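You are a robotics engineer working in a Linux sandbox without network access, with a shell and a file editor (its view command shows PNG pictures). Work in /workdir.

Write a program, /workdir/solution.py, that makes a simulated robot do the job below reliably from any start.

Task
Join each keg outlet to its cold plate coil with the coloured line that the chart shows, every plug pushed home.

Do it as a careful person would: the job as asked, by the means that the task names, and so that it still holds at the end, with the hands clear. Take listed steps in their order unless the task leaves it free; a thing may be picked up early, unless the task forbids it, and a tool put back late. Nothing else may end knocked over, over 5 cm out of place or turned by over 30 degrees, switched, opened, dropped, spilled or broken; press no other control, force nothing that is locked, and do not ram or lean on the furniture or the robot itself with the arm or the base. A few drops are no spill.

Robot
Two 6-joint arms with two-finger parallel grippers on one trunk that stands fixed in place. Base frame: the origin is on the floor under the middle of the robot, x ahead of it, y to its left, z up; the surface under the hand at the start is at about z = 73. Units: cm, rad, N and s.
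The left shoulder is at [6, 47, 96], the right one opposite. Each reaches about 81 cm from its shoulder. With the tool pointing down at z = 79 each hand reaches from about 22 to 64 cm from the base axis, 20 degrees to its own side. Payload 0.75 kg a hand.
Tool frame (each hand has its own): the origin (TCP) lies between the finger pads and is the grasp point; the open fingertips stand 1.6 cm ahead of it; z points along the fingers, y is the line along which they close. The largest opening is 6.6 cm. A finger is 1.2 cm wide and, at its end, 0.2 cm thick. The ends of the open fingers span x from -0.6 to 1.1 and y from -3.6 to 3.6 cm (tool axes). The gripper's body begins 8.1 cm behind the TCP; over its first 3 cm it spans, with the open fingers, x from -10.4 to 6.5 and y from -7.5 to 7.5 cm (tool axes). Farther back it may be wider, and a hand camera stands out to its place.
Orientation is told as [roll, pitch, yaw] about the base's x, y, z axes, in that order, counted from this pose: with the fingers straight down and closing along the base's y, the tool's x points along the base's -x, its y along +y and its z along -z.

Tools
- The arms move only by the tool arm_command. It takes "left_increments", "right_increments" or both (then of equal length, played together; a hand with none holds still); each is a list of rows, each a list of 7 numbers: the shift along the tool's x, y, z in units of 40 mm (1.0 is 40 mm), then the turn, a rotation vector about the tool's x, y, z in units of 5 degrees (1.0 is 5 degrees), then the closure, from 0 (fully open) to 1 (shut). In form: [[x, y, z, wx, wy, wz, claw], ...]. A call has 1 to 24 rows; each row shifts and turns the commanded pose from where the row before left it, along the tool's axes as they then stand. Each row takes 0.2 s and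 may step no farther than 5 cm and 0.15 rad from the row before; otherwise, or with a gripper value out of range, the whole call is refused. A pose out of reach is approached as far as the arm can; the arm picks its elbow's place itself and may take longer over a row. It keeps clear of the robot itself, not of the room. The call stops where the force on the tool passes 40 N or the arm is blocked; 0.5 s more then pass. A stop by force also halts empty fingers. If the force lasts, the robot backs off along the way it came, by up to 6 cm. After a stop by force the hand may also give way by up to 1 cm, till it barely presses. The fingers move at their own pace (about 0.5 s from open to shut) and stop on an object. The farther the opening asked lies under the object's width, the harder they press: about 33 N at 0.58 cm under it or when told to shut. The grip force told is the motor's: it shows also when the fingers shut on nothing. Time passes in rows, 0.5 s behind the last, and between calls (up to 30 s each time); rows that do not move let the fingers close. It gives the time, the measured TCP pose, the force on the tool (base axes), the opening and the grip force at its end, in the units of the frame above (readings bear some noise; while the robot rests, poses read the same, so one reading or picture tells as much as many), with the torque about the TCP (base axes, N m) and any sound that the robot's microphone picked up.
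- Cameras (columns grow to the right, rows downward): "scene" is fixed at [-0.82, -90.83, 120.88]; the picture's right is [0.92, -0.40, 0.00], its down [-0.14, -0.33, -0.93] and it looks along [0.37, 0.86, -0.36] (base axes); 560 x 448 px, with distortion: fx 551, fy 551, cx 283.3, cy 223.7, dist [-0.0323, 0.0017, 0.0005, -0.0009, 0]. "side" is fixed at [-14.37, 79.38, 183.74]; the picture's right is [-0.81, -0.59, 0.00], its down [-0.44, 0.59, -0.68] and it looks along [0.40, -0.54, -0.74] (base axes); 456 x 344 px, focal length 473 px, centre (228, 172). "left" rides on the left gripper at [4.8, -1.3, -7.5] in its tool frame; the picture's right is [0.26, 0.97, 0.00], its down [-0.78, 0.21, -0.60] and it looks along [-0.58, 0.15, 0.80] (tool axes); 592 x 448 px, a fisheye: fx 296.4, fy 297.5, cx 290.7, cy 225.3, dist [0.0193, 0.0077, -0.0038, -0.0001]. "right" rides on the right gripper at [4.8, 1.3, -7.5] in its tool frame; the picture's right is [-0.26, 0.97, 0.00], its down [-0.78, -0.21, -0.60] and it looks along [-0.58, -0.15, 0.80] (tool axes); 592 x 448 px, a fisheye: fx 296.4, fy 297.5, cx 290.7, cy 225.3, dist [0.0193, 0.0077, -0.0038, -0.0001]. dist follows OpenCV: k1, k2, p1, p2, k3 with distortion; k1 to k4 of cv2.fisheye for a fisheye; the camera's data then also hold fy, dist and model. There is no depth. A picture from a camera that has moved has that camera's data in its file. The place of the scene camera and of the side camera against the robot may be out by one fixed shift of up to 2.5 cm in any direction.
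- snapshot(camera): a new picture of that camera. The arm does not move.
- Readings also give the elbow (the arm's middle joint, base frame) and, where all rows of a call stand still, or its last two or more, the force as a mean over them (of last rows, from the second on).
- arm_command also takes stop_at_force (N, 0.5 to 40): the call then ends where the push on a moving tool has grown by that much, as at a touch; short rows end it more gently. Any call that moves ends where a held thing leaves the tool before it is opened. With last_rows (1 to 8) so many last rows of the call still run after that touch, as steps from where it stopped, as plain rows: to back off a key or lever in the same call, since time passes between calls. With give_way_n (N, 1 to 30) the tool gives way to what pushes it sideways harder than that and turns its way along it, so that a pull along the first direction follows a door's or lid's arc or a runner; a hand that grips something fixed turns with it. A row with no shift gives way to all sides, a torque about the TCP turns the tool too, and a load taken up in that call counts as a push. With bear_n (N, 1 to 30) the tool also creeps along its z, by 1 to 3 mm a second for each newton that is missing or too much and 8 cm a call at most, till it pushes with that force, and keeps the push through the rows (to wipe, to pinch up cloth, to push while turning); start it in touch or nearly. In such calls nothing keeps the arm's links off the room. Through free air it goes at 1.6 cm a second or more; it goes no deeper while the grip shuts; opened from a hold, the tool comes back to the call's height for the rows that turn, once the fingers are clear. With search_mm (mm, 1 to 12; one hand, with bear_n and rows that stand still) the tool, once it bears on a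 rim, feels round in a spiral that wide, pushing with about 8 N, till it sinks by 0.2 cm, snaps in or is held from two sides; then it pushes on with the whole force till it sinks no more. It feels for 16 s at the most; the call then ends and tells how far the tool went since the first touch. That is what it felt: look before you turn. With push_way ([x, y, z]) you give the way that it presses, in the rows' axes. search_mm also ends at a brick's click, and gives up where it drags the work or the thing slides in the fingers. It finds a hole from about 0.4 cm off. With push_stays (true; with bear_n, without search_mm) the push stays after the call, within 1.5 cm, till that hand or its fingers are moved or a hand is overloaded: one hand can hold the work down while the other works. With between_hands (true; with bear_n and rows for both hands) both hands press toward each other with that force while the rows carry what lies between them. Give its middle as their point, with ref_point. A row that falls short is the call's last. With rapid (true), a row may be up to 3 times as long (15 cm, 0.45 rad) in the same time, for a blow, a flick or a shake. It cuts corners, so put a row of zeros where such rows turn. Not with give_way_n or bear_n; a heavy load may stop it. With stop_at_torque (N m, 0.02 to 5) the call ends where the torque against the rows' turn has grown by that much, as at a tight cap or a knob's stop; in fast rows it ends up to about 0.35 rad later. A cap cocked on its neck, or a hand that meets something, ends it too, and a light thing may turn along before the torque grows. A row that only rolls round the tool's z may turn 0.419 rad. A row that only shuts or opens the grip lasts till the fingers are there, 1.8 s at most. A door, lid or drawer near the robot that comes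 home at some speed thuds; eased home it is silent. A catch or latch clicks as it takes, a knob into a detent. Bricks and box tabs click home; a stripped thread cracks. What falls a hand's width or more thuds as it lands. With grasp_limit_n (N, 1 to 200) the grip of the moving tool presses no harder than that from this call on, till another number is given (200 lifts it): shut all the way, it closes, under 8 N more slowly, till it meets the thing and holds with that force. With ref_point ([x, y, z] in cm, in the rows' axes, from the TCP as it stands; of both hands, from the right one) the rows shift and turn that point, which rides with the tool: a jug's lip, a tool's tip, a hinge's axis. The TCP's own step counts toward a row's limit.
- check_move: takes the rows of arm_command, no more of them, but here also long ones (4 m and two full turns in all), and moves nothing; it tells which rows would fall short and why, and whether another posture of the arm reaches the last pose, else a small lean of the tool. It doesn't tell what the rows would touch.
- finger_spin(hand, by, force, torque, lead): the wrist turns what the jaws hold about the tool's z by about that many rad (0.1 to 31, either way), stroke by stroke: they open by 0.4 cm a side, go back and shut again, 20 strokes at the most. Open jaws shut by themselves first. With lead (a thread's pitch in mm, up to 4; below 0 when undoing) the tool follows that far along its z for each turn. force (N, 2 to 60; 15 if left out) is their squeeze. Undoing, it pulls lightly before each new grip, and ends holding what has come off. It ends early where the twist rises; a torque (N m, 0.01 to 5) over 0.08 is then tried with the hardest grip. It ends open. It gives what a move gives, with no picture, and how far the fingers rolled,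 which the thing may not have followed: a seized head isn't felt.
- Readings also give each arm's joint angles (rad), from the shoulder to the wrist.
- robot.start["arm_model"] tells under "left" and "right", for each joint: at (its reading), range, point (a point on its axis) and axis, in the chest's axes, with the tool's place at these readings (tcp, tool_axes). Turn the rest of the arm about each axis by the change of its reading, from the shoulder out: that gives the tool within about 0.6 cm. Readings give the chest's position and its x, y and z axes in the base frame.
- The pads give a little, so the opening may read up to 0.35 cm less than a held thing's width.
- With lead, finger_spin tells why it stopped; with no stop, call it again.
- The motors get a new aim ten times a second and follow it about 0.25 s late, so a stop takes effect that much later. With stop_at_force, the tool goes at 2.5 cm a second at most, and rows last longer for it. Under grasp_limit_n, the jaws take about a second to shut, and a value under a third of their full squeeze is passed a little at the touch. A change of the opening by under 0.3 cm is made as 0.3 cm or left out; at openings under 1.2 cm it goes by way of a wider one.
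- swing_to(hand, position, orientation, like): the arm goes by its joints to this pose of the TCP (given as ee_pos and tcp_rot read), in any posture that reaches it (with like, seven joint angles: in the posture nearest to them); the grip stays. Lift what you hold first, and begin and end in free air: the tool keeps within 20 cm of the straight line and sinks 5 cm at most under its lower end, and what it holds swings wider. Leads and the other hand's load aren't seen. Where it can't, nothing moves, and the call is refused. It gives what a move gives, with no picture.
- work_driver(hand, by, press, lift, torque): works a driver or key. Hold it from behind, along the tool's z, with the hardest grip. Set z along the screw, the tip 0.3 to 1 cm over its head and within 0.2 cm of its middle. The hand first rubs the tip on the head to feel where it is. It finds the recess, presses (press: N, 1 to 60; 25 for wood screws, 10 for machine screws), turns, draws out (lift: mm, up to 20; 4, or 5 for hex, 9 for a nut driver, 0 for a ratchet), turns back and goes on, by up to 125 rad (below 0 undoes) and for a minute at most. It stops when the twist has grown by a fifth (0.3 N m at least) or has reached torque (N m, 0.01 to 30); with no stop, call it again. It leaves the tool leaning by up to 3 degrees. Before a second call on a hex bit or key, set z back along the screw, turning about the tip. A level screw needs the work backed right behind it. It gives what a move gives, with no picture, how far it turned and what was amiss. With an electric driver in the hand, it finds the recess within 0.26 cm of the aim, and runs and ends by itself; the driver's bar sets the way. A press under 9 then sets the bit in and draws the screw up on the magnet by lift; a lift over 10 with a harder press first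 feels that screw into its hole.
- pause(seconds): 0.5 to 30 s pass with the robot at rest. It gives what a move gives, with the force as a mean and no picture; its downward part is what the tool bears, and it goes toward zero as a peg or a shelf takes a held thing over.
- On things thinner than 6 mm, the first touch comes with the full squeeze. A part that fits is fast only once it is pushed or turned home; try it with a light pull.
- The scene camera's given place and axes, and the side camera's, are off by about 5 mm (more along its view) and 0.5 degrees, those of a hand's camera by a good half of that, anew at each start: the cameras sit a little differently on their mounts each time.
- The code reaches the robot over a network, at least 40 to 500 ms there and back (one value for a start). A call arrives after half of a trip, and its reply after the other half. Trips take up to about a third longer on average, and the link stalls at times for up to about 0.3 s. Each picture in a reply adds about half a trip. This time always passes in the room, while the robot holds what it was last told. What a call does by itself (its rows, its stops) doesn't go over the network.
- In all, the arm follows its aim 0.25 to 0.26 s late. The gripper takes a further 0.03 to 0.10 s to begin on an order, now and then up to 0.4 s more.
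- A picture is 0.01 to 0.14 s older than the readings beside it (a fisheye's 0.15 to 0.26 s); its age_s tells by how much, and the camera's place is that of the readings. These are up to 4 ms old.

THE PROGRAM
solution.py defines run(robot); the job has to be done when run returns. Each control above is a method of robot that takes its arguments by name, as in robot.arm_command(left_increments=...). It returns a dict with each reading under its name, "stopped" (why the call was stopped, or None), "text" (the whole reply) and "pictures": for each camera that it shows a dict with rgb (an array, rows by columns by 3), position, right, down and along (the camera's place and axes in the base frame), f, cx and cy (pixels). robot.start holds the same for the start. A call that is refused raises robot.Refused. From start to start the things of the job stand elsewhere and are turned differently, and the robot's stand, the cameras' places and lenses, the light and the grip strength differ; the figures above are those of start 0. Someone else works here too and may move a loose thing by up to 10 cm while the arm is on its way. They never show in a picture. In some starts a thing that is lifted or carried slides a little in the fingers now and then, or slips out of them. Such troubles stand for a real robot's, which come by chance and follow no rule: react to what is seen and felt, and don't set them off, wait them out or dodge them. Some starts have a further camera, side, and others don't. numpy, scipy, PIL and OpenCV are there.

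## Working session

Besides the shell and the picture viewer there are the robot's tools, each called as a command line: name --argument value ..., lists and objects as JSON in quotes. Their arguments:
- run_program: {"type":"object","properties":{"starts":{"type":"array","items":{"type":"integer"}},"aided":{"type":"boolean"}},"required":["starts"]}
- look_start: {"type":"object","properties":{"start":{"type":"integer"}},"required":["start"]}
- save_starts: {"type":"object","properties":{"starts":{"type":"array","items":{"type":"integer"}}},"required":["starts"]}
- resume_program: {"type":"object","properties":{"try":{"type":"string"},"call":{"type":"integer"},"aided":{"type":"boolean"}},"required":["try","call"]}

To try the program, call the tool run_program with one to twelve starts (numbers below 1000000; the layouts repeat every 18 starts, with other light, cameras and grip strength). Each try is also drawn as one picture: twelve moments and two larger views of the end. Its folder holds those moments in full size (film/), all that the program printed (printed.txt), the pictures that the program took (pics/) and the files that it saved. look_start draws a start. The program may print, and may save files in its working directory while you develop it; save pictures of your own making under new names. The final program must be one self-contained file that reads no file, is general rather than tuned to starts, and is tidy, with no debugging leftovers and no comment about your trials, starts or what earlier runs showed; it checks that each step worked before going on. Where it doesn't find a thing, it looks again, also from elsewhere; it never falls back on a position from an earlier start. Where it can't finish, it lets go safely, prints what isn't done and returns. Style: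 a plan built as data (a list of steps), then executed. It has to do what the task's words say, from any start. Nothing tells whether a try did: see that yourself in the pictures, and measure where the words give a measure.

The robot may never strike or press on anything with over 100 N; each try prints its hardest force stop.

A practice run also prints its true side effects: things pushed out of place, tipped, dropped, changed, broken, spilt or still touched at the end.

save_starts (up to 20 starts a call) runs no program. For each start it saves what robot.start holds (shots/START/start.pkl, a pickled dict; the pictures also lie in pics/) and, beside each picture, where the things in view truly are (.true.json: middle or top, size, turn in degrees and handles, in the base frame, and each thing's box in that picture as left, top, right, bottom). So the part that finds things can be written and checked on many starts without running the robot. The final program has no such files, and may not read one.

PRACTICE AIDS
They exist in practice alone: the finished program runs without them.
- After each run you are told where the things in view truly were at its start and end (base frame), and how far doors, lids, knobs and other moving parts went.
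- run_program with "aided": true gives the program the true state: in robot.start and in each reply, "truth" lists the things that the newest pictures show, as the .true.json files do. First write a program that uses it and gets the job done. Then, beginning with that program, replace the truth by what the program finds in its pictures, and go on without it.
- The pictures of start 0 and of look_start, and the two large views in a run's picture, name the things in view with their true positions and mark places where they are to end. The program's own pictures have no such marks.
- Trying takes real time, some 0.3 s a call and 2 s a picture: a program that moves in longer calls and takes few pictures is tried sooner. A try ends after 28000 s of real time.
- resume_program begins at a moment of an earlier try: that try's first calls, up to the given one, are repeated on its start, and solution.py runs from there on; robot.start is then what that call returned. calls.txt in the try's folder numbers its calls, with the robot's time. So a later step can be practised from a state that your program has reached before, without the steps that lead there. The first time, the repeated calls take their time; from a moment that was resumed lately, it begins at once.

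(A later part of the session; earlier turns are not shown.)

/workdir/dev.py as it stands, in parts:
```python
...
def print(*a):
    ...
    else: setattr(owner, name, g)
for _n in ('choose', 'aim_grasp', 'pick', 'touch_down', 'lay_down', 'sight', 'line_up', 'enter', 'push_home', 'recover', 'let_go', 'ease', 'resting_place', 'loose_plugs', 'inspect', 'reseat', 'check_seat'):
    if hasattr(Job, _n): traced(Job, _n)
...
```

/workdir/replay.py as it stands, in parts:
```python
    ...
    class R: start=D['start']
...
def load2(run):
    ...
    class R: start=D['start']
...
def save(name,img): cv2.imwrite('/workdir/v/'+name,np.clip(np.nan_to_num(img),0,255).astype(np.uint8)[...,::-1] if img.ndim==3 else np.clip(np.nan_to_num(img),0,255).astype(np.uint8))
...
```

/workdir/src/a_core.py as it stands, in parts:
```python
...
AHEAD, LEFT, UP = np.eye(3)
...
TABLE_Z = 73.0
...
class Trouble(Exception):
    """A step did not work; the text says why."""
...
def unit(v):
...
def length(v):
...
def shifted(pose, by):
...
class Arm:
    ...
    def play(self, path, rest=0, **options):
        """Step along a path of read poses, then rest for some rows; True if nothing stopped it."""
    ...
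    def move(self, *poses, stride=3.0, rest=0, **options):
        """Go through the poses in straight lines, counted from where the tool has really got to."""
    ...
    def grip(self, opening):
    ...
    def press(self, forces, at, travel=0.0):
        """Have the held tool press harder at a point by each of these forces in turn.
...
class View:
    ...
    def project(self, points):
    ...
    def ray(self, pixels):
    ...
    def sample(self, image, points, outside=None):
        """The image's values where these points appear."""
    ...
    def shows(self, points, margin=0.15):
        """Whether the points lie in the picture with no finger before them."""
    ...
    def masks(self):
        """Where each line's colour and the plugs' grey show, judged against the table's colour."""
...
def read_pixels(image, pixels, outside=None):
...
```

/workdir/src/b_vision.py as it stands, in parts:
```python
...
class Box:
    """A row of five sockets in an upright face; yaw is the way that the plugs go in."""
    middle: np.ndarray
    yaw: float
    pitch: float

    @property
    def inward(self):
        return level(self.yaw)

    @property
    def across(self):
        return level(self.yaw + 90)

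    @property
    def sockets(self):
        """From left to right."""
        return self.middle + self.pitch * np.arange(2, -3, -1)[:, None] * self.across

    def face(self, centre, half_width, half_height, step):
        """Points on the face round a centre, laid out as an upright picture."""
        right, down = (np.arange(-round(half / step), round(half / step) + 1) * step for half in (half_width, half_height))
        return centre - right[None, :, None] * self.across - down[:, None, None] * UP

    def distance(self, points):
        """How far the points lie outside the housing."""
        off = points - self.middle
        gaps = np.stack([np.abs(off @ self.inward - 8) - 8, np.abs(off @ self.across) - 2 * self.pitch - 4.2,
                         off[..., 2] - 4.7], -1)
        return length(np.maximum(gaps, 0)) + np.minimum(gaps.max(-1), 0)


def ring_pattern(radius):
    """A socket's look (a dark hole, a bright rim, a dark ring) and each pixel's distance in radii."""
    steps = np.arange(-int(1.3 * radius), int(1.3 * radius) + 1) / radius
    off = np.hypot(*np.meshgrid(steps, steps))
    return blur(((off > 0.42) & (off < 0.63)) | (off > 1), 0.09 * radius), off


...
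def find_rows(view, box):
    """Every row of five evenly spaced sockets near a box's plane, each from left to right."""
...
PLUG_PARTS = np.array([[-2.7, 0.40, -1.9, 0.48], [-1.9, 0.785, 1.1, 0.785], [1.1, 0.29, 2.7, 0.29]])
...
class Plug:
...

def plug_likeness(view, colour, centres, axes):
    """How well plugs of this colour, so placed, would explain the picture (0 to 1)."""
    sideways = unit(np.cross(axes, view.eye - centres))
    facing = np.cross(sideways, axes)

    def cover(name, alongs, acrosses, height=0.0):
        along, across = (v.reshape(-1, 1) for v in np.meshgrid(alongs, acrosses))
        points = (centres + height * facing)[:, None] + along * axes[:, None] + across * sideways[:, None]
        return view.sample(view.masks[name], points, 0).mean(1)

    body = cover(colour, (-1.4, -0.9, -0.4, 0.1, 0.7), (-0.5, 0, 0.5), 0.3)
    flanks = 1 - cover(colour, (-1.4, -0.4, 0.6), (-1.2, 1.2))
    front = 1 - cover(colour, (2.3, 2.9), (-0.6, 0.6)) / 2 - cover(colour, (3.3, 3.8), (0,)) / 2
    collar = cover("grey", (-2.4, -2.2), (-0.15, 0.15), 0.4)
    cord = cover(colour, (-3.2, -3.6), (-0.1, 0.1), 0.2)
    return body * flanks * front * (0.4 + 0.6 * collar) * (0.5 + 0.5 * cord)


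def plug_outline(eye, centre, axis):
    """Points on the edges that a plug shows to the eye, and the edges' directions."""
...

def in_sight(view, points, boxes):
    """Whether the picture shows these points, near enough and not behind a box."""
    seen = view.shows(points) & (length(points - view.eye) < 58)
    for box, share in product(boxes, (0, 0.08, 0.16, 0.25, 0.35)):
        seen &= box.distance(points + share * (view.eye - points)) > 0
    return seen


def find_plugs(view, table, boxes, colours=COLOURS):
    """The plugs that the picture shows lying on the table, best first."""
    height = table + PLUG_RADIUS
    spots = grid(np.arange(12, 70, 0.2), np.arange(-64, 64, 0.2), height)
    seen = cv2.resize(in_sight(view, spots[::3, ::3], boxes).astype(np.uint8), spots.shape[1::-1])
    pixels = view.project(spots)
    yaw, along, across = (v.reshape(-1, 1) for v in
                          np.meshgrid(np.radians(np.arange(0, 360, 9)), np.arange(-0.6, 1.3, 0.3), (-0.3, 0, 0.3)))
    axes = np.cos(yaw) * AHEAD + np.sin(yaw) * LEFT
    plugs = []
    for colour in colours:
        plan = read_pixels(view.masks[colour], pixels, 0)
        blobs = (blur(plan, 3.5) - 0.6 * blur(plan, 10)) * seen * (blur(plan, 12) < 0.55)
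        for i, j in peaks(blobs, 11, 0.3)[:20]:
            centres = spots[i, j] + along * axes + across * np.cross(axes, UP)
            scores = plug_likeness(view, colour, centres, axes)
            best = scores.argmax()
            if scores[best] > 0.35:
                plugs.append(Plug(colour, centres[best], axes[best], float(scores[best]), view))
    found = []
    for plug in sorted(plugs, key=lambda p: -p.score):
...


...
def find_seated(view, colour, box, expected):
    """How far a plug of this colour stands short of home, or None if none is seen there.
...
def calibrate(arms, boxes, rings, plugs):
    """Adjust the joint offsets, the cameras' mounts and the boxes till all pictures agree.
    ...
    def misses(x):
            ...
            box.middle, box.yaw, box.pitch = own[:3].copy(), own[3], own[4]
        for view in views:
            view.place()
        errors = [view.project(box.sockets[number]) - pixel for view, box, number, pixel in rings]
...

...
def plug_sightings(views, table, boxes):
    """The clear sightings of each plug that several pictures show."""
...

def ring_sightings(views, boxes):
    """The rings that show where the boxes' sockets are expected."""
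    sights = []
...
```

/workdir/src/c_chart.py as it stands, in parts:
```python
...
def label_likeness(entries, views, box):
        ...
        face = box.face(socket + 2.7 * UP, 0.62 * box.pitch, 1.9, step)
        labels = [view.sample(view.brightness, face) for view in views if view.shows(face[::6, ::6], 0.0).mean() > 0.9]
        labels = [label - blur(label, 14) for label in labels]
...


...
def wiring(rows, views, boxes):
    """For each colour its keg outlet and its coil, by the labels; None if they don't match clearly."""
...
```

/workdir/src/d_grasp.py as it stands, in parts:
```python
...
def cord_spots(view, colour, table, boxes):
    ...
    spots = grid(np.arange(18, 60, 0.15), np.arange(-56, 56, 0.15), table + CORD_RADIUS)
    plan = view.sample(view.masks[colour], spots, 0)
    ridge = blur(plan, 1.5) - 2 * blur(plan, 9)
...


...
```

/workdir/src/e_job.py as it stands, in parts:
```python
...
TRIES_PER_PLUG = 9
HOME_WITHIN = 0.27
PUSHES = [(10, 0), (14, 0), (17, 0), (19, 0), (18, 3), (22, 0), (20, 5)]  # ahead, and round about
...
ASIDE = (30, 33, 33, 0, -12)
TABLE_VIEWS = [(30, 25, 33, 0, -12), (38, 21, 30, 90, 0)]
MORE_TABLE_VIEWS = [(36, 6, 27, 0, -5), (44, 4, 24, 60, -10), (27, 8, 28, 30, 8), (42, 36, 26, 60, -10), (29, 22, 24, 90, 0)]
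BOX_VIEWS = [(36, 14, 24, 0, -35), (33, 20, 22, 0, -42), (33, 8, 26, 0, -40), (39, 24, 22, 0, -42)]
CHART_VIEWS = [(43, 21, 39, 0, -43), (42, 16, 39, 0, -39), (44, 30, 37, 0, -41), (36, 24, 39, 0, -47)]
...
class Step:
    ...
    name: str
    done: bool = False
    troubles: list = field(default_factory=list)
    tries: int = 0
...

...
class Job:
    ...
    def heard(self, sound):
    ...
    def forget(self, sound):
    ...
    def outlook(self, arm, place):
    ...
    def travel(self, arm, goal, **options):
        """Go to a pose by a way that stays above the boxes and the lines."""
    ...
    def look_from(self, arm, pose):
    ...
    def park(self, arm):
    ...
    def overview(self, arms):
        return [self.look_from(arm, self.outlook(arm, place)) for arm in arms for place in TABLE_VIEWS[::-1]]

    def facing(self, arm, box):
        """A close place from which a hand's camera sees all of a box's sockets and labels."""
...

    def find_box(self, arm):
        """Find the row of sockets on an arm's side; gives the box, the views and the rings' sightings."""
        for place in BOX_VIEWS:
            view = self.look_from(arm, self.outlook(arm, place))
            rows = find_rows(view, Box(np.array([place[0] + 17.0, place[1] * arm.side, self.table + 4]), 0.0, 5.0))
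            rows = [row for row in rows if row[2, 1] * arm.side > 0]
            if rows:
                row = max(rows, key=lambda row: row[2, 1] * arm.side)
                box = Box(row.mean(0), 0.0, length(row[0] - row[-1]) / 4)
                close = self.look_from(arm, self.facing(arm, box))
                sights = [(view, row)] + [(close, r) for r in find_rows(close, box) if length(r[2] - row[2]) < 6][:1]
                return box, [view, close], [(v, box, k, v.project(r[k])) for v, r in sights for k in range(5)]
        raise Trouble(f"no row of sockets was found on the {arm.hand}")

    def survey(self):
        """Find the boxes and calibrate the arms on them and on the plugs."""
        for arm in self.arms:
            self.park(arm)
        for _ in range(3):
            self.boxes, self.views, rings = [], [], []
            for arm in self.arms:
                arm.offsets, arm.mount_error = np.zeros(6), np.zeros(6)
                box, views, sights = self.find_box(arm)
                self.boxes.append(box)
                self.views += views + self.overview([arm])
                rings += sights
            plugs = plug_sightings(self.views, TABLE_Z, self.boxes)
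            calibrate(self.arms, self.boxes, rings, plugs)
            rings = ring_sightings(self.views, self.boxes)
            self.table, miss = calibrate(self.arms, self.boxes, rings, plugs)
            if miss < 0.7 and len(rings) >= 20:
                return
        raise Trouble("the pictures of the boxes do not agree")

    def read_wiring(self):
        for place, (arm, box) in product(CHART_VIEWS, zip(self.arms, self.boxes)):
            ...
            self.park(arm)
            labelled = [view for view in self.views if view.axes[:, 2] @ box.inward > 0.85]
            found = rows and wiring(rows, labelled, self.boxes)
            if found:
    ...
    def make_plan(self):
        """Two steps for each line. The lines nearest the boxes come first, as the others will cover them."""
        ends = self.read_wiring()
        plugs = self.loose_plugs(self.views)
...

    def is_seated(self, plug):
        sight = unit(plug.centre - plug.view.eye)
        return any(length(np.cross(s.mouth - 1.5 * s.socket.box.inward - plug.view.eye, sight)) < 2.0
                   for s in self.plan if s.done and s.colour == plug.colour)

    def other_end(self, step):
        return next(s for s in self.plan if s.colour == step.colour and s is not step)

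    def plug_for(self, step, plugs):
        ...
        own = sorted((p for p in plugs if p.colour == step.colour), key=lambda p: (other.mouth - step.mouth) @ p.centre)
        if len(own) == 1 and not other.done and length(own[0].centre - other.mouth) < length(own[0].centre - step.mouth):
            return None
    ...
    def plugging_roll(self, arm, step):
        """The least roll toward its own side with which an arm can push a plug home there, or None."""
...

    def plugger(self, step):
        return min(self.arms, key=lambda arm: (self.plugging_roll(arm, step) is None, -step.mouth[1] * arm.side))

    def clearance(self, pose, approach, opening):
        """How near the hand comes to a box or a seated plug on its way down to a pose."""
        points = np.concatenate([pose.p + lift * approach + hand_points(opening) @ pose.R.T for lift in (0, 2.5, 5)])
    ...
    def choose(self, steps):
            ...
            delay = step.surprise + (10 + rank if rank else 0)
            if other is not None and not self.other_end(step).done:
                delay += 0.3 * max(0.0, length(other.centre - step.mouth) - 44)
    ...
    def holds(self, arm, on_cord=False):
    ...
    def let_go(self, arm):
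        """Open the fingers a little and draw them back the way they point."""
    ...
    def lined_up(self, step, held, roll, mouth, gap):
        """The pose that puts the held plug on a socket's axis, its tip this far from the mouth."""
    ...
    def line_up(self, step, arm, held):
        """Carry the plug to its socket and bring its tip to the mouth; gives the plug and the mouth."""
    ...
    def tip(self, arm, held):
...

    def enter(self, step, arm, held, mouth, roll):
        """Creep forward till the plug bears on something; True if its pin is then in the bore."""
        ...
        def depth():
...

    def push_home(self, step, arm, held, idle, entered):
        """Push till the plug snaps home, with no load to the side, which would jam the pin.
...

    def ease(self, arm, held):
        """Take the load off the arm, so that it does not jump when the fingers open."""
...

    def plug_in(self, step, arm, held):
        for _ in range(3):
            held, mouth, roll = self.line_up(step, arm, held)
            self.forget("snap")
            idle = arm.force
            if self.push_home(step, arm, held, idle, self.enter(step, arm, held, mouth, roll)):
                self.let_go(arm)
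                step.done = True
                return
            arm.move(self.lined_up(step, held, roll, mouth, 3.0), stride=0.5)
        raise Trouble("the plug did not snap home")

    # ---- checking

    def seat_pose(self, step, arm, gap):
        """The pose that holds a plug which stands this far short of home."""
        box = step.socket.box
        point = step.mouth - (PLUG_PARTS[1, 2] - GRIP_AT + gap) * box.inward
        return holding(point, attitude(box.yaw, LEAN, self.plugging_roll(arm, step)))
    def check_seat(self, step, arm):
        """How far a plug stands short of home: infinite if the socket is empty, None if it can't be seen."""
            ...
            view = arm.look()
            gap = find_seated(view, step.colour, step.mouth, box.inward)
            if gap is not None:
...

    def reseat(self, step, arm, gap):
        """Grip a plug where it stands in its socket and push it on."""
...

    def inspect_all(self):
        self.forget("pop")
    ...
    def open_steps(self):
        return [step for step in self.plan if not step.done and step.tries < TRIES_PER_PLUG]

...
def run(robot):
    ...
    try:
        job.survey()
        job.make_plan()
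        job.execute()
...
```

```bash
cd /workdir && cat >> replay.py <<'EOF'
def maskimg(v):
    C=dict(green=(0,200,0),orange=(255,128,0),black=(0,0,0),yellow=(255,255,0),blue=(0,0,255),grey=(255,255,255))
    im=np.full(v.rgb.shape,128.)
    for k,c in C.items(): im[v.masks[k]>0.5]=c
    return im
EOF
cat > mk.py <<'EOF'
from replay import *
ims=[]; cache={}
for a in sys.argv[1:]:
    run,n=a.split(':'); run=glob.glob(f'/workdir/runs/{run[:3]}_start{run[3:]}')[0].split('/')[-1]
    if run not in cache: cache[run]=load2(run)
    arms,V,boxes,table=cache[run]; v=[v for v in V if v.n==int(n)][0]
    im=np.clip(v.rgb*1.2,0,255).astype(np.uint8)
    for p in find_plugs(v,table,boxes):
        for q in v.project(plug_outline(v.eye,p.centre,p.axis)[0]): cv2.circle(im,tuple(np.round(q).astype(int)),0,(255,0,255),-1)
        print(a,p.colour,p.centre,round(p.score,2))
    ims.append(np.vstack([im[::-1,::-1][130:],maskimg(v)[::-1,::-1][130:]]))
while len(ims)>3 and len(ims)%3: ims.append(0*ims[0])
save('a.png',np.vstack([np.hstack(ims[i:i+3]) for i in range(0,len(ims),3)]))
EOF
python mk.py 0177:436 0177:166 0177:352
```

```text
0177:166 black [ 51.46 -18.81  73.92] 0.7
0177:352 green [53.55 31.02 73.88] 0.84
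0177:352 black [53.57 19.85 73.88] 0.79
0177:352 orange [23.17 39.29 73.88] 0.77
0177:352 yellow [53.64 14.57 73.88] 0.61
0177:352 yellow [48.79 13.76 73.88] 0.59
```

View /workdir/v/a.png

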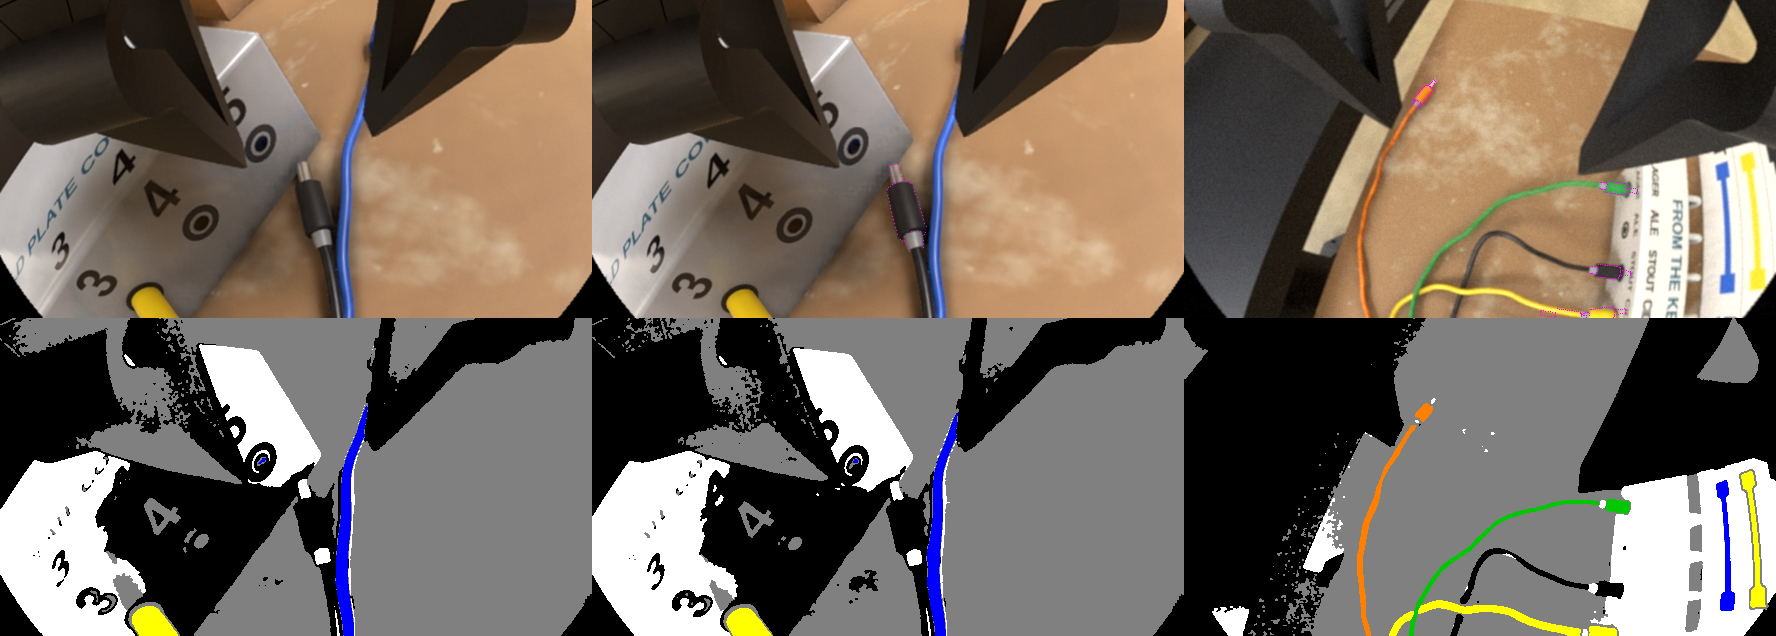

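```bash
cd /workdir && python - <<'EOF'
def sub(f,a,b):
    s=open(f).read(); assert a in s,(f,a[:60]); open(f,'w').write(s.replace(a,b,1))
def cut(f,a,b,new):
    s=open(f).read(); i=s.index(a); j=s.index(b,i); open(f,'w').write(s[:i]+new+s[j:])
A,B,D,E='src/a_core.py','src/b_vision.py','src/d_grasp.py','src/e_job.py'
cut(B,"    def distance(self, points):","\n\ndef ring_pattern",'''    @property
    def half_size(self):
        return np.array([8, 2 * self.pitch + 4.2, 4.7])

    def local(self, points):
        return (points - self.middle) @ np.array([self.inward, self.across, UP]).T - self.half_size * AHEAD

    def distance(self, points):
        """How far the points lie outside the housing."""
        gaps = np.abs(self.local(points)) - self.half_size
        return length(np.maximum(gaps, 0)) + np.minimum(gaps.max(-1), 0)

    def hides(self, eye, points):
        """Whether the housing lies between the eye and the points."""
        start, way = self.local(eye), self.local(points) - self.local(eye) + 1e-9
        shares = np.array([(sign * self.half_size - start) / way for sign in (-1, 1)])
        return np.maximum(shares.min(0).max(-1), 0) < np.minimum(shares.max(0).min(-1), 1)
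''')
cut(B,"def in_sight(","\n\ndef find_plugs",'''def in_sight(view, points, boxes):
    """Whether the picture shows these points, near enough and not behind a box."""
    hidden = np.any([box.hides(view.eye, points) for box in boxes], 0)
    return view.shows(points) & (length(points - view.eye) < 58) & ~hidden


def table_masks(view, boxes):
    """The view's colour masks without the boxes, whose shaded faces would pass for black."""
    height, width = view.rgb.shape[:2]
    ends = view.eye + 100 * view.ray(np.moveaxis(np.mgrid[0.5:width:2, 0.5:height:2], 0, -1).swapaxes(0, 1))
    covered = np.any([box.hides(view.eye, ends) for box in boxes], 0)
    return dict(view.masks, black=view.masks["black"] * cv2.resize((~covered).astype(np.float32), (width, height)))
''')
sub(B,"def plug_likeness(view, colour,","def plug_likeness(view, masks, colour,")
sub(B,"return view.sample(view.masks[name], points, 0).mean(1)","return view.sample(masks[name], points, 0).mean(1)")
sub(B,"    pixels = view.project(spots)\n    yaw","    pixels, masks = view.project(spots), table_masks(view, boxes)\n    yaw")
sub(B,"plan = read_pixels(view.masks[colour], pixels, 0)","plan = read_pixels(masks[colour], pixels, 0)")
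sub(B,"scores = plug_likeness(view, colour,","scores = plug_likeness(view, masks, colour,")
sub(D,"plan = view.sample(view.masks[colour], spots, 0)","plan = view.sample(table_masks(view, boxes)[colour], spots, 0)")
# views
cut(E,"TABLE_VIEWS = [","BOX_VIEWS",'''TABLE_VIEWS = [(28, 6, 27, -20, -2), (35, 24, 27, 30, -16)]
MORE_TABLE_VIEWS = [(38, 21, 30, 90, 0), (40, 8, 24, 0, -5), (44, 4, 24, 60, -10), (42, 36, 26, 60, -10), (29, 22, 24, 90, 0)]
OTHER_BOX_VIEW = (38, 6, 27, -35, -40)
''')
sub(E,"for arm in arms for place in TABLE_VIEWS[::-1]]","for arm in arms for place in TABLE_VIEWS]")
cut(E,"    def find_box(self","    def read_wiring",'''    def find_box(self, arm):
        """Find the row of sockets on an arm's side; gives the box and the view that shows it."""
        for place in BOX_VIEWS:
            view = self.look_from(arm, self.outlook(arm, place))
            rows = find_rows(view, Box(np.array([place[0] + 17.0, place[1] * arm.side, self.table + 4]), 0.0, 5.0))
            rows = [row for row in rows if row[2, 1] * arm.side > 0]
            if rows:
                row = max(rows, key=lambda row: row[2, 1] * arm.side)
                return Box(row.mean(0), 0.0, length(row[0] - row[-1]) / 4), view
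        raise Trouble(f"no row of sockets was found on the {arm.hand}")

    def survey(self):
        """Find the boxes and calibrate the arms on them and on the plugs."""
        for arm in self.arms:
            self.park(arm)
        for _ in range(3):
            self.boxes, self.views, upright = [], [], []
            for arm in self.arms:
                arm.offsets, arm.mount_error = np.zeros(6), np.zeros(6)
                box, view = self.find_box(arm)
                self.boxes.append(box)
                upright += [view, self.look_from(arm, self.facing(arm, box)), self.look_from(arm, self.outlook(arm, OTHER_BOX_VIEW))]
                self.views += self.overview([arm]) + [self.look_from(arm, self.outlook(arm, MORE_TABLE_VIEWS[0]))]
            plugs = plug_sightings(self.views + upright, TABLE_Z, self.boxes)
            calibrate(self.arms, self.boxes, row_sightings(upright, self.boxes), plugs)
            rings = ring_sightings(self.views + upright, self.boxes)
            self.table, miss = calibrate(self.arms, self.boxes, rings, plugs)
            if miss < 0.7 and len(rings) >= 20:
                return upright
        raise Trouble("the pictures of the boxes do not agree")

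''')
sub(B,"def ring_sightings(",'''def row_sightings(views, boxes):
    """The rings of each whole row that shows near a box."""
    return [(view, box, number, view.project(place)) for view, box in product(views, boxes)
            for row in find_rows(view, box) if length(row[2] - box.middle) < 10 for number, place in enumerate(row)]


def ring_sightings(''')
sub(E,"def read_wiring(self):","def read_wiring(self, label_views):")
sub(E,'''            labelled = [view for view in self.views if view.axes[:, 2] @ box.inward > 0.85]
''','')
sub(E,"wiring(rows, labelled, self.boxes)","wiring(rows, label_views, self.boxes)")
sub(E,"ends = self.read_wiring()","ends = self.read_wiring(self.survey())")
sub(E,"        job.survey()\n","")
sub(E,'''"""Find the boxes and calibrate the arms on them and on the plugs."""''','''"""Find the boxes and calibrate the arms on them and on the plugs; gives views of the boxes' faces."""''')
sub('src/c_chart.py',"for view in views if view.shows(face[::6, ::6], 0.0).mean() > 0.9]","for view in views\n                  if view.shows(face[::6, ::6], 0.0).mean() > 0.9 and unit(socket - view.eye) @ box.inward > 0.6]")
cut(E,"    def is_seated(","    def other_end",'''    def is_seated(self, plug):
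        """Whether a find is only a plug in its socket, seen against the table."""
        sight = unit(plug.centre - plug.view.eye)
        return any(length(np.cross(s.mouth - back * s.socket.box.inward - plug.view.eye, sight)) < 1.8
                   for s in self.plan if s.placed and s.colour == plug.colour for back in (1.5, 4.0))

''')
cut(E,"    def plugger(","    def clearance",'''    def plugger(self, step):
        own = self.arms[self.boxes.index(step.socket.box)]
        return min(self.arms, key=lambda arm: (self.plugging_roll(arm, step) is None, arm is not own))

''')
s=open(E).read()
s=s.replace("s.done","s.placed").replace("other.done","other.placed").replace("self.other_end(step).done","self.other_end(step).placed")
open(E,'w').write(s)
sub(E,"    done: bool = False\n","    placed: bool = False  # its pin is in the socket\n    done: bool = False  # and it is home\n")
cut(E,"    def push_home(self","    def ease(",'''    def push_home(self, step, arm, held, idle, feel):
        """Push till the plug snaps home, with no load to the side, which would jam the pin.

        With feel, the hand first feels round for the way in, bearing with that force."""
        box = step.socket.box
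        if feel and not self.heard("snap"):
            self.ease(arm, held)
            arm.play([arm.reading], rest=24, bear_n=feel, search_mm=5, push_way=[float(v) for v in box.inward @ arm.pose.R])
            arm.play([arm.reading], rest=3)
        for push, wiggle in PUSHES:
            lacking = push * box.inward - (idle - arm.force)
            circle = [wiggle * (np.cos(a) * box.across + np.sin(a) * UP) for a in np.linspace(0, 2 * np.pi, 9) if wiggle]
            forces = [0.9 * lacking, *np.diff([0 * UP, *circle, 0 * UP], axis=0)]
            if self.heard("snap") or not arm.press(forces, self.tip(arm, held)):
                break
        if self.heard("snap") and not arm.stopped:
            arm.press([0.7 * (15 * box.inward - (idle - arm.force))], self.tip(arm, held))
        self.ease(arm, held)
        return self.heard("snap")

''')
cut(E,"    def enter(self","    def push_home",'''    def depth(self, step, arm, held, mouth):
        return (self.tip(arm, held) - mouth) @ step.socket.box.inward

    def enter(self, step, arm, held, mouth, roll):
        """Creep forward till the plug bears on something."""
        idle = arm.force
        for _ in range(12):
            arm.move(self.lined_up(step, held, roll, mouth, -self.depth(step, arm, held, mouth) - 0.3), stride=0.3, rest=2)
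            if (idle - arm.force) @ step.socket.box.inward > 6 or self.heard("snap"):
                break

''')
cut(E,"    def plug_in(self","    # ---- checking",'''    def plug_in(self, step, arm, held):
        """Bring the pin into its socket and push; a plug that sticks is left there for a new grip."""
        for _ in range(3):
            held, mouth, roll = self.line_up(step, arm, held)
            self.forget("snap")
            idle = arm.force
            self.enter(step, arm, held, mouth, roll)
            on_rim = self.depth(step, arm, held, mouth) < 0.5
            step.done = self.push_home(step, arm, held, idle, feel=10 * on_rim)
            step.placed = step.done or self.depth(step, arm, held, mouth) > 0.85
            if step.placed:
                return self.let_go(arm)
            arm.play([arm.reading], rest=2)
            for gap in (0.0, 1.0, 3.0):
                arm.move(self.lined_up(step, held, roll, mouth, gap), stride=0.5)
        raise Trouble("the pin did not go into the socket")

''')
sub(E,"find_seated(view, step.colour, step.mouth, box.inward)","find_seated(view, step.colour, box, step.mouth)")
cut(E,"    def reseat(self","    def inspect_all",'''    def reseat(self, step, arm, gap, feel):
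        """Grip a plug where it stands in its socket and push it on; True if it snaps home."""
        pose, inward = self.seat_pose(step, arm, gap), step.socket.box.inward
        arm.opening = 2.9
        self.travel(arm, shifted(pose, -4 * pose.R[:, 2]))
        for height in (2.0, 0.8, -0.3):
            arm.move(shifted(pose, -height * pose.R[:, 2]), stride=0.5, rest=2, stop_at_force=8)
        arm.grip(0.0)
        self.forget("snap")
        if self.holds(arm):
            tool, centre = arm.pose, step.mouth - (PLUG_PARTS[1, 2] + gap) * inward
            self.push_home(step, arm, Plug(step.colour, (centre - tool.p) @ tool.R, inward @ tool.R), 0 * UP, feel)
        self.let_go(arm)
        return self.heard("snap")

    def inspect(self, step, arm):
        """Look at a placed plug. Push it on if it is not home; take its step up again if it has come out."""
        for feel in (0, 13, 0, 17, None):
            gap = self.check_seat(step, arm)
            if gap == np.inf:
                step.placed = step.done = False
                return
            if gap is not None:
                step.done = gap < HOME_WITHIN and (step.done or feel != 0)
            if step.done or feel is None:
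                return
            step.done = self.reseat(step, arm, 0.5 if gap is None else gap, feel)

''')
sub(E,"if not step.done and step.tries <","if not step.placed and step.tries <")
sub(E,"HOME_WITHIN = 0.27","HOME_WITHIN = 0.22")
s=open('dev.py').read()
s=s.replace("for _n in ('choose'","SKIP = False\nif SKIP:\n    _push = Job.push_home\n    def push(job, step, arm, held, idle, feel):\n        global PUSHES\n        keep = PUSHES\n        if 'reseat' not in SPY.ctx: PUSHES = [(9, 0)]\n        try: return _push(job, step, arm, held, idle, feel)\n        finally: PUSHES = keep\n    Job.push_home = push\nfor _n in ('choose'",1)
open('dev.py','w').write(s)
EOF
sed -i 's/^SKIP = False/SKIP = True/' dev.py; ./build.sh; sed -i 's/^SKIP = True/SKIP = False/' dev.py; python bench.py 017_start0 017_start7 015_start0
```

```text
1574 solution.py
0 21 {'hit': 59, 'miss': 0, 'false': 0, 'seated': 6} xy [0.12 0.29 0.98] z [0.05 0.15 0.27] yaw [  0.88   2.52 179.32] tilt [1.51 3.77 7.06]
21 35 {'hit': 20, 'miss': 1, 'false': 0, 'seated': 0} xy [0.23 0.81 0.88] z [0.07 0.14 0.15] yaw [  1.01 176.85 178.97] tilt [1.04 5.07 6.64]
35 60 {'hit': 360, 'miss': 12, 'false': 7, 'seated': 96} xy [0.17 0.32 0.95] z [0.05 0.09 0.32] yaw [  1.17   3.2  178.45] tilt [ 0.25  4.83 16.26]
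0150 64 black 39 false [ 0.52 52.69 19.53 73.97  0.    0.  ]
0150 185 black 40 false [ 0.51 52.74 19.5  73.96  0.    0.  ]
0150 308 black 48 false [ 0.51 52.31 19.39 73.97  0.    0.  ]
0150 352 black 48 false [ 0.52 52.27 19.43 73.97  0.    0.  ]
0150 395 black 48 false [ 0.51 52.17 19.37 73.97  0.    0.  ]
0150 478 black 48 false [ 0.53 52.26 19.45 73.97  0.    0.  ]
0150 748 black 20 hit [   0.54    0.98    0.27 -179.32    0.      5.41]
0177 352 yellow 38 false [ 0.59 48.79 13.76 73.88  0.    0.  ]
```

run_program --starts '[3,5]' --aided true

```text
start 3: the program ran to its end; ended at 1256 s after 740 calls; force stops 0; side effects: none; picture: runs/018_start3/film.png
truly, at the start (base frame, cm): green beer line middle [34.6, -8.4, 73.5]; green line plug middle [35.7, 21.8, 73.8], turned -1.0 degrees; green line plug middle [33.6, -38.7, 73.8], turned 179.0 degrees; orange beer line middle [26.4, -3.8, 73.4]; orange line plug middle [26.8, 26.6, 73.8], turned 179.0 degrees; orange line plug middle [26.0, -34.2, 73.8], turned 0.0 degrees; black beer line middle [35.0, 4.8, 73.7]; black line plug middle [33.0, 35.1, 73.8], turned -178.0 degrees; black line plug middle [39.0, -25.2, 73.8], turned 12.0 degrees; yellow beer line middle [30.8, -8.8, 73.4]; yellow line plug middle [31.3, 21.6, 73.8], turned 179.0 degrees; yellow line plug middle [30.3, -39.2, 73.8], turned -1.0 degrees; blue beer line middle [42.5, -7.8, 73.4]; blue line plug middle [46.1, 22.4, 73.8], turned 173.0 degrees; blue line plug middle [38.9, -38.0, 73.8], turned 173.0 degrees
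truly, at the end (base frame, cm): green beer line middle [39.3, 0.3, 75.3]; green line plug middle [52.4, 19.5, 77.5], turned -89.0 degrees; green line plug middle [52.4, -14.5, 77.5], turned -89.0 degrees; orange beer line middle [37.4, 1.6, 75.4]; orange line plug middle [52.4, 14.5, 77.5], turned -88.0 degrees; orange line plug middle [52.4, -9.5, 77.5], turned 88.0 degrees; black beer line middle [39.4, -5.4, 75.1]; black line plug middle [52.4, 9.5, 77.5], turned 89.0 degrees; black line plug middle [52.4, -24.5, 77.5], turned 90.0 degrees; yellow beer line middle [37.4, -8.3, 75.2]; yellow line plug middle [52.4, 4.5, 77.5], turned -90.0 degrees; yellow line plug middle [52.4, -19.5, 77.5], turned -91.0 degrees; blue beer line middle [38.6, -16.8, 74.9]; blue line plug middle [52.4, -0.5, 77.5], turned -89.0 degrees; blue line plug middle [52.4, -29.5, 77.5], turned -91.0 degrees
271 Trouble with the black line in coil 4 from the left: the fingers closed to 0.8 cm.
410 Trouble with the green line in keg outlet 1 from the left: there is no room for the fingers.
740 All ten plugs are home.
done 10 tries [1, 1, 1, 2, 2, 1, 1, 1, 1, 1] cpu 40

start 5: the program ran to its end; ended at 1451 s after 850 calls; force stops 0; side effects: none; picture: runs/018_start5/film.png
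truly, at the start (base frame, cm): green beer line middle [35.7, -7.2, 73.4]; green line plug middle [35.8, 23.2, 73.8], turned 0.0 degrees; green line plug middle [35.6, -37.6, 73.8], turned 180.0 degrees; orange beer line middle [24.6, -3.9, 73.4]; orange line plug middle [25.3, 26.5, 73.8], turned 178.0 degrees; orange line plug middle [23.9, -34.2, 73.8], turned -1.0 degrees; black beer line middle [47.9, -1.8, 73.6]; black line plug middle [49.4, 28.3, 73.8], turned 0.0 degrees; black line plug middle [51.6, -31.1, 73.8], turned -160.0 degrees; yellow beer line middle [28.7, 6.9, 73.4]; yellow line plug middle [29.5, 37.3, 73.8], turned 178.0 degrees; yellow line plug middle [28.0, -23.5, 73.8], turned -1.0 degrees; blue beer line middle [47.2, -9.9, 73.8]; blue line plug middle [51.9, 20.0, 73.8], turned 167.0 degrees; blue line plug middle [47.9, -40.0, 73.8], turned 8.0 degrees
truly, at the end (base frame, cm): green beer line middle [39.9, -0.2, 75.3]; green line plug middle [52.4, 19.5, 77.5], turned -88.0 degrees; green line plug middle [52.4, -14.5, 77.5], turned -92.0 degrees; orange beer line middle [37.3, 2.1, 75.4]; orange line plug middle [52.4, 14.5, 77.5], turned -92.0 degrees; orange line plug middle [52.4, -9.5, 77.5], turned -86.0 degrees; black beer line middle [38.9, -7.4, 75.2]; black line plug middle [52.3, 9.5, 77.5], turned -87.0 degrees; black line plug middle [52.4, -24.5, 77.5], turned 89.0 degrees; yellow beer line middle [37.3, -7.7, 75.2]; yellow line plug middle [52.4, 4.5, 77.5], turned -85.0 degrees; yellow line plug middle [52.4, -19.5, 77.5], turned -90.0 degrees; blue beer line middle [36.3, -13.8, 74.6]; blue line plug middle [39.3, 2.1, 79.6], turned 31.0 degrees; blue line plug middle [52.4, -29.5, 77.5], turned 90.0 degrees
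453 Trouble with the blue line in keg outlet 5 from the left: the plug has tipped in the fingers.
470 Trouble with the blue line in keg outlet 5 from the left: the plug is not where it was seen.
482 Trouble with the blue line in keg outlet 5 from the left: the plug is not where it was seen.
494 Trouble with the blue line in keg outlet 5 from the left: the plug is not where it was seen.
506 Trouble with the blue line in keg outlet 5 from the left: the plug is not where it was seen.
518 Trouble with the blue line in keg outlet 5 from the left: the plug is not where it was seen.
530 Trouble with the blue line in keg outlet 5 from the left: the plug is not where it was seen.
542 Trouble with the blue line in keg outlet 5 from the left: the plug is not where it was seen.
554 Trouble with the blue line in keg outlet 5 from the left: the plug is not where it was seen.
576 Trouble with the black line in coil 4 from the left: the plug does not stay in one place.
848 The work stops here: [44.  4. 97.] is out of the left arm's reach.
850 Not done: the blue line in keg outlet 5 from the left; the black line in keg outlet 3 from the left.
done 8 tries [9, 1, 2, 3, 1, 1, 1, 1, 1, 2] cpu 64
```

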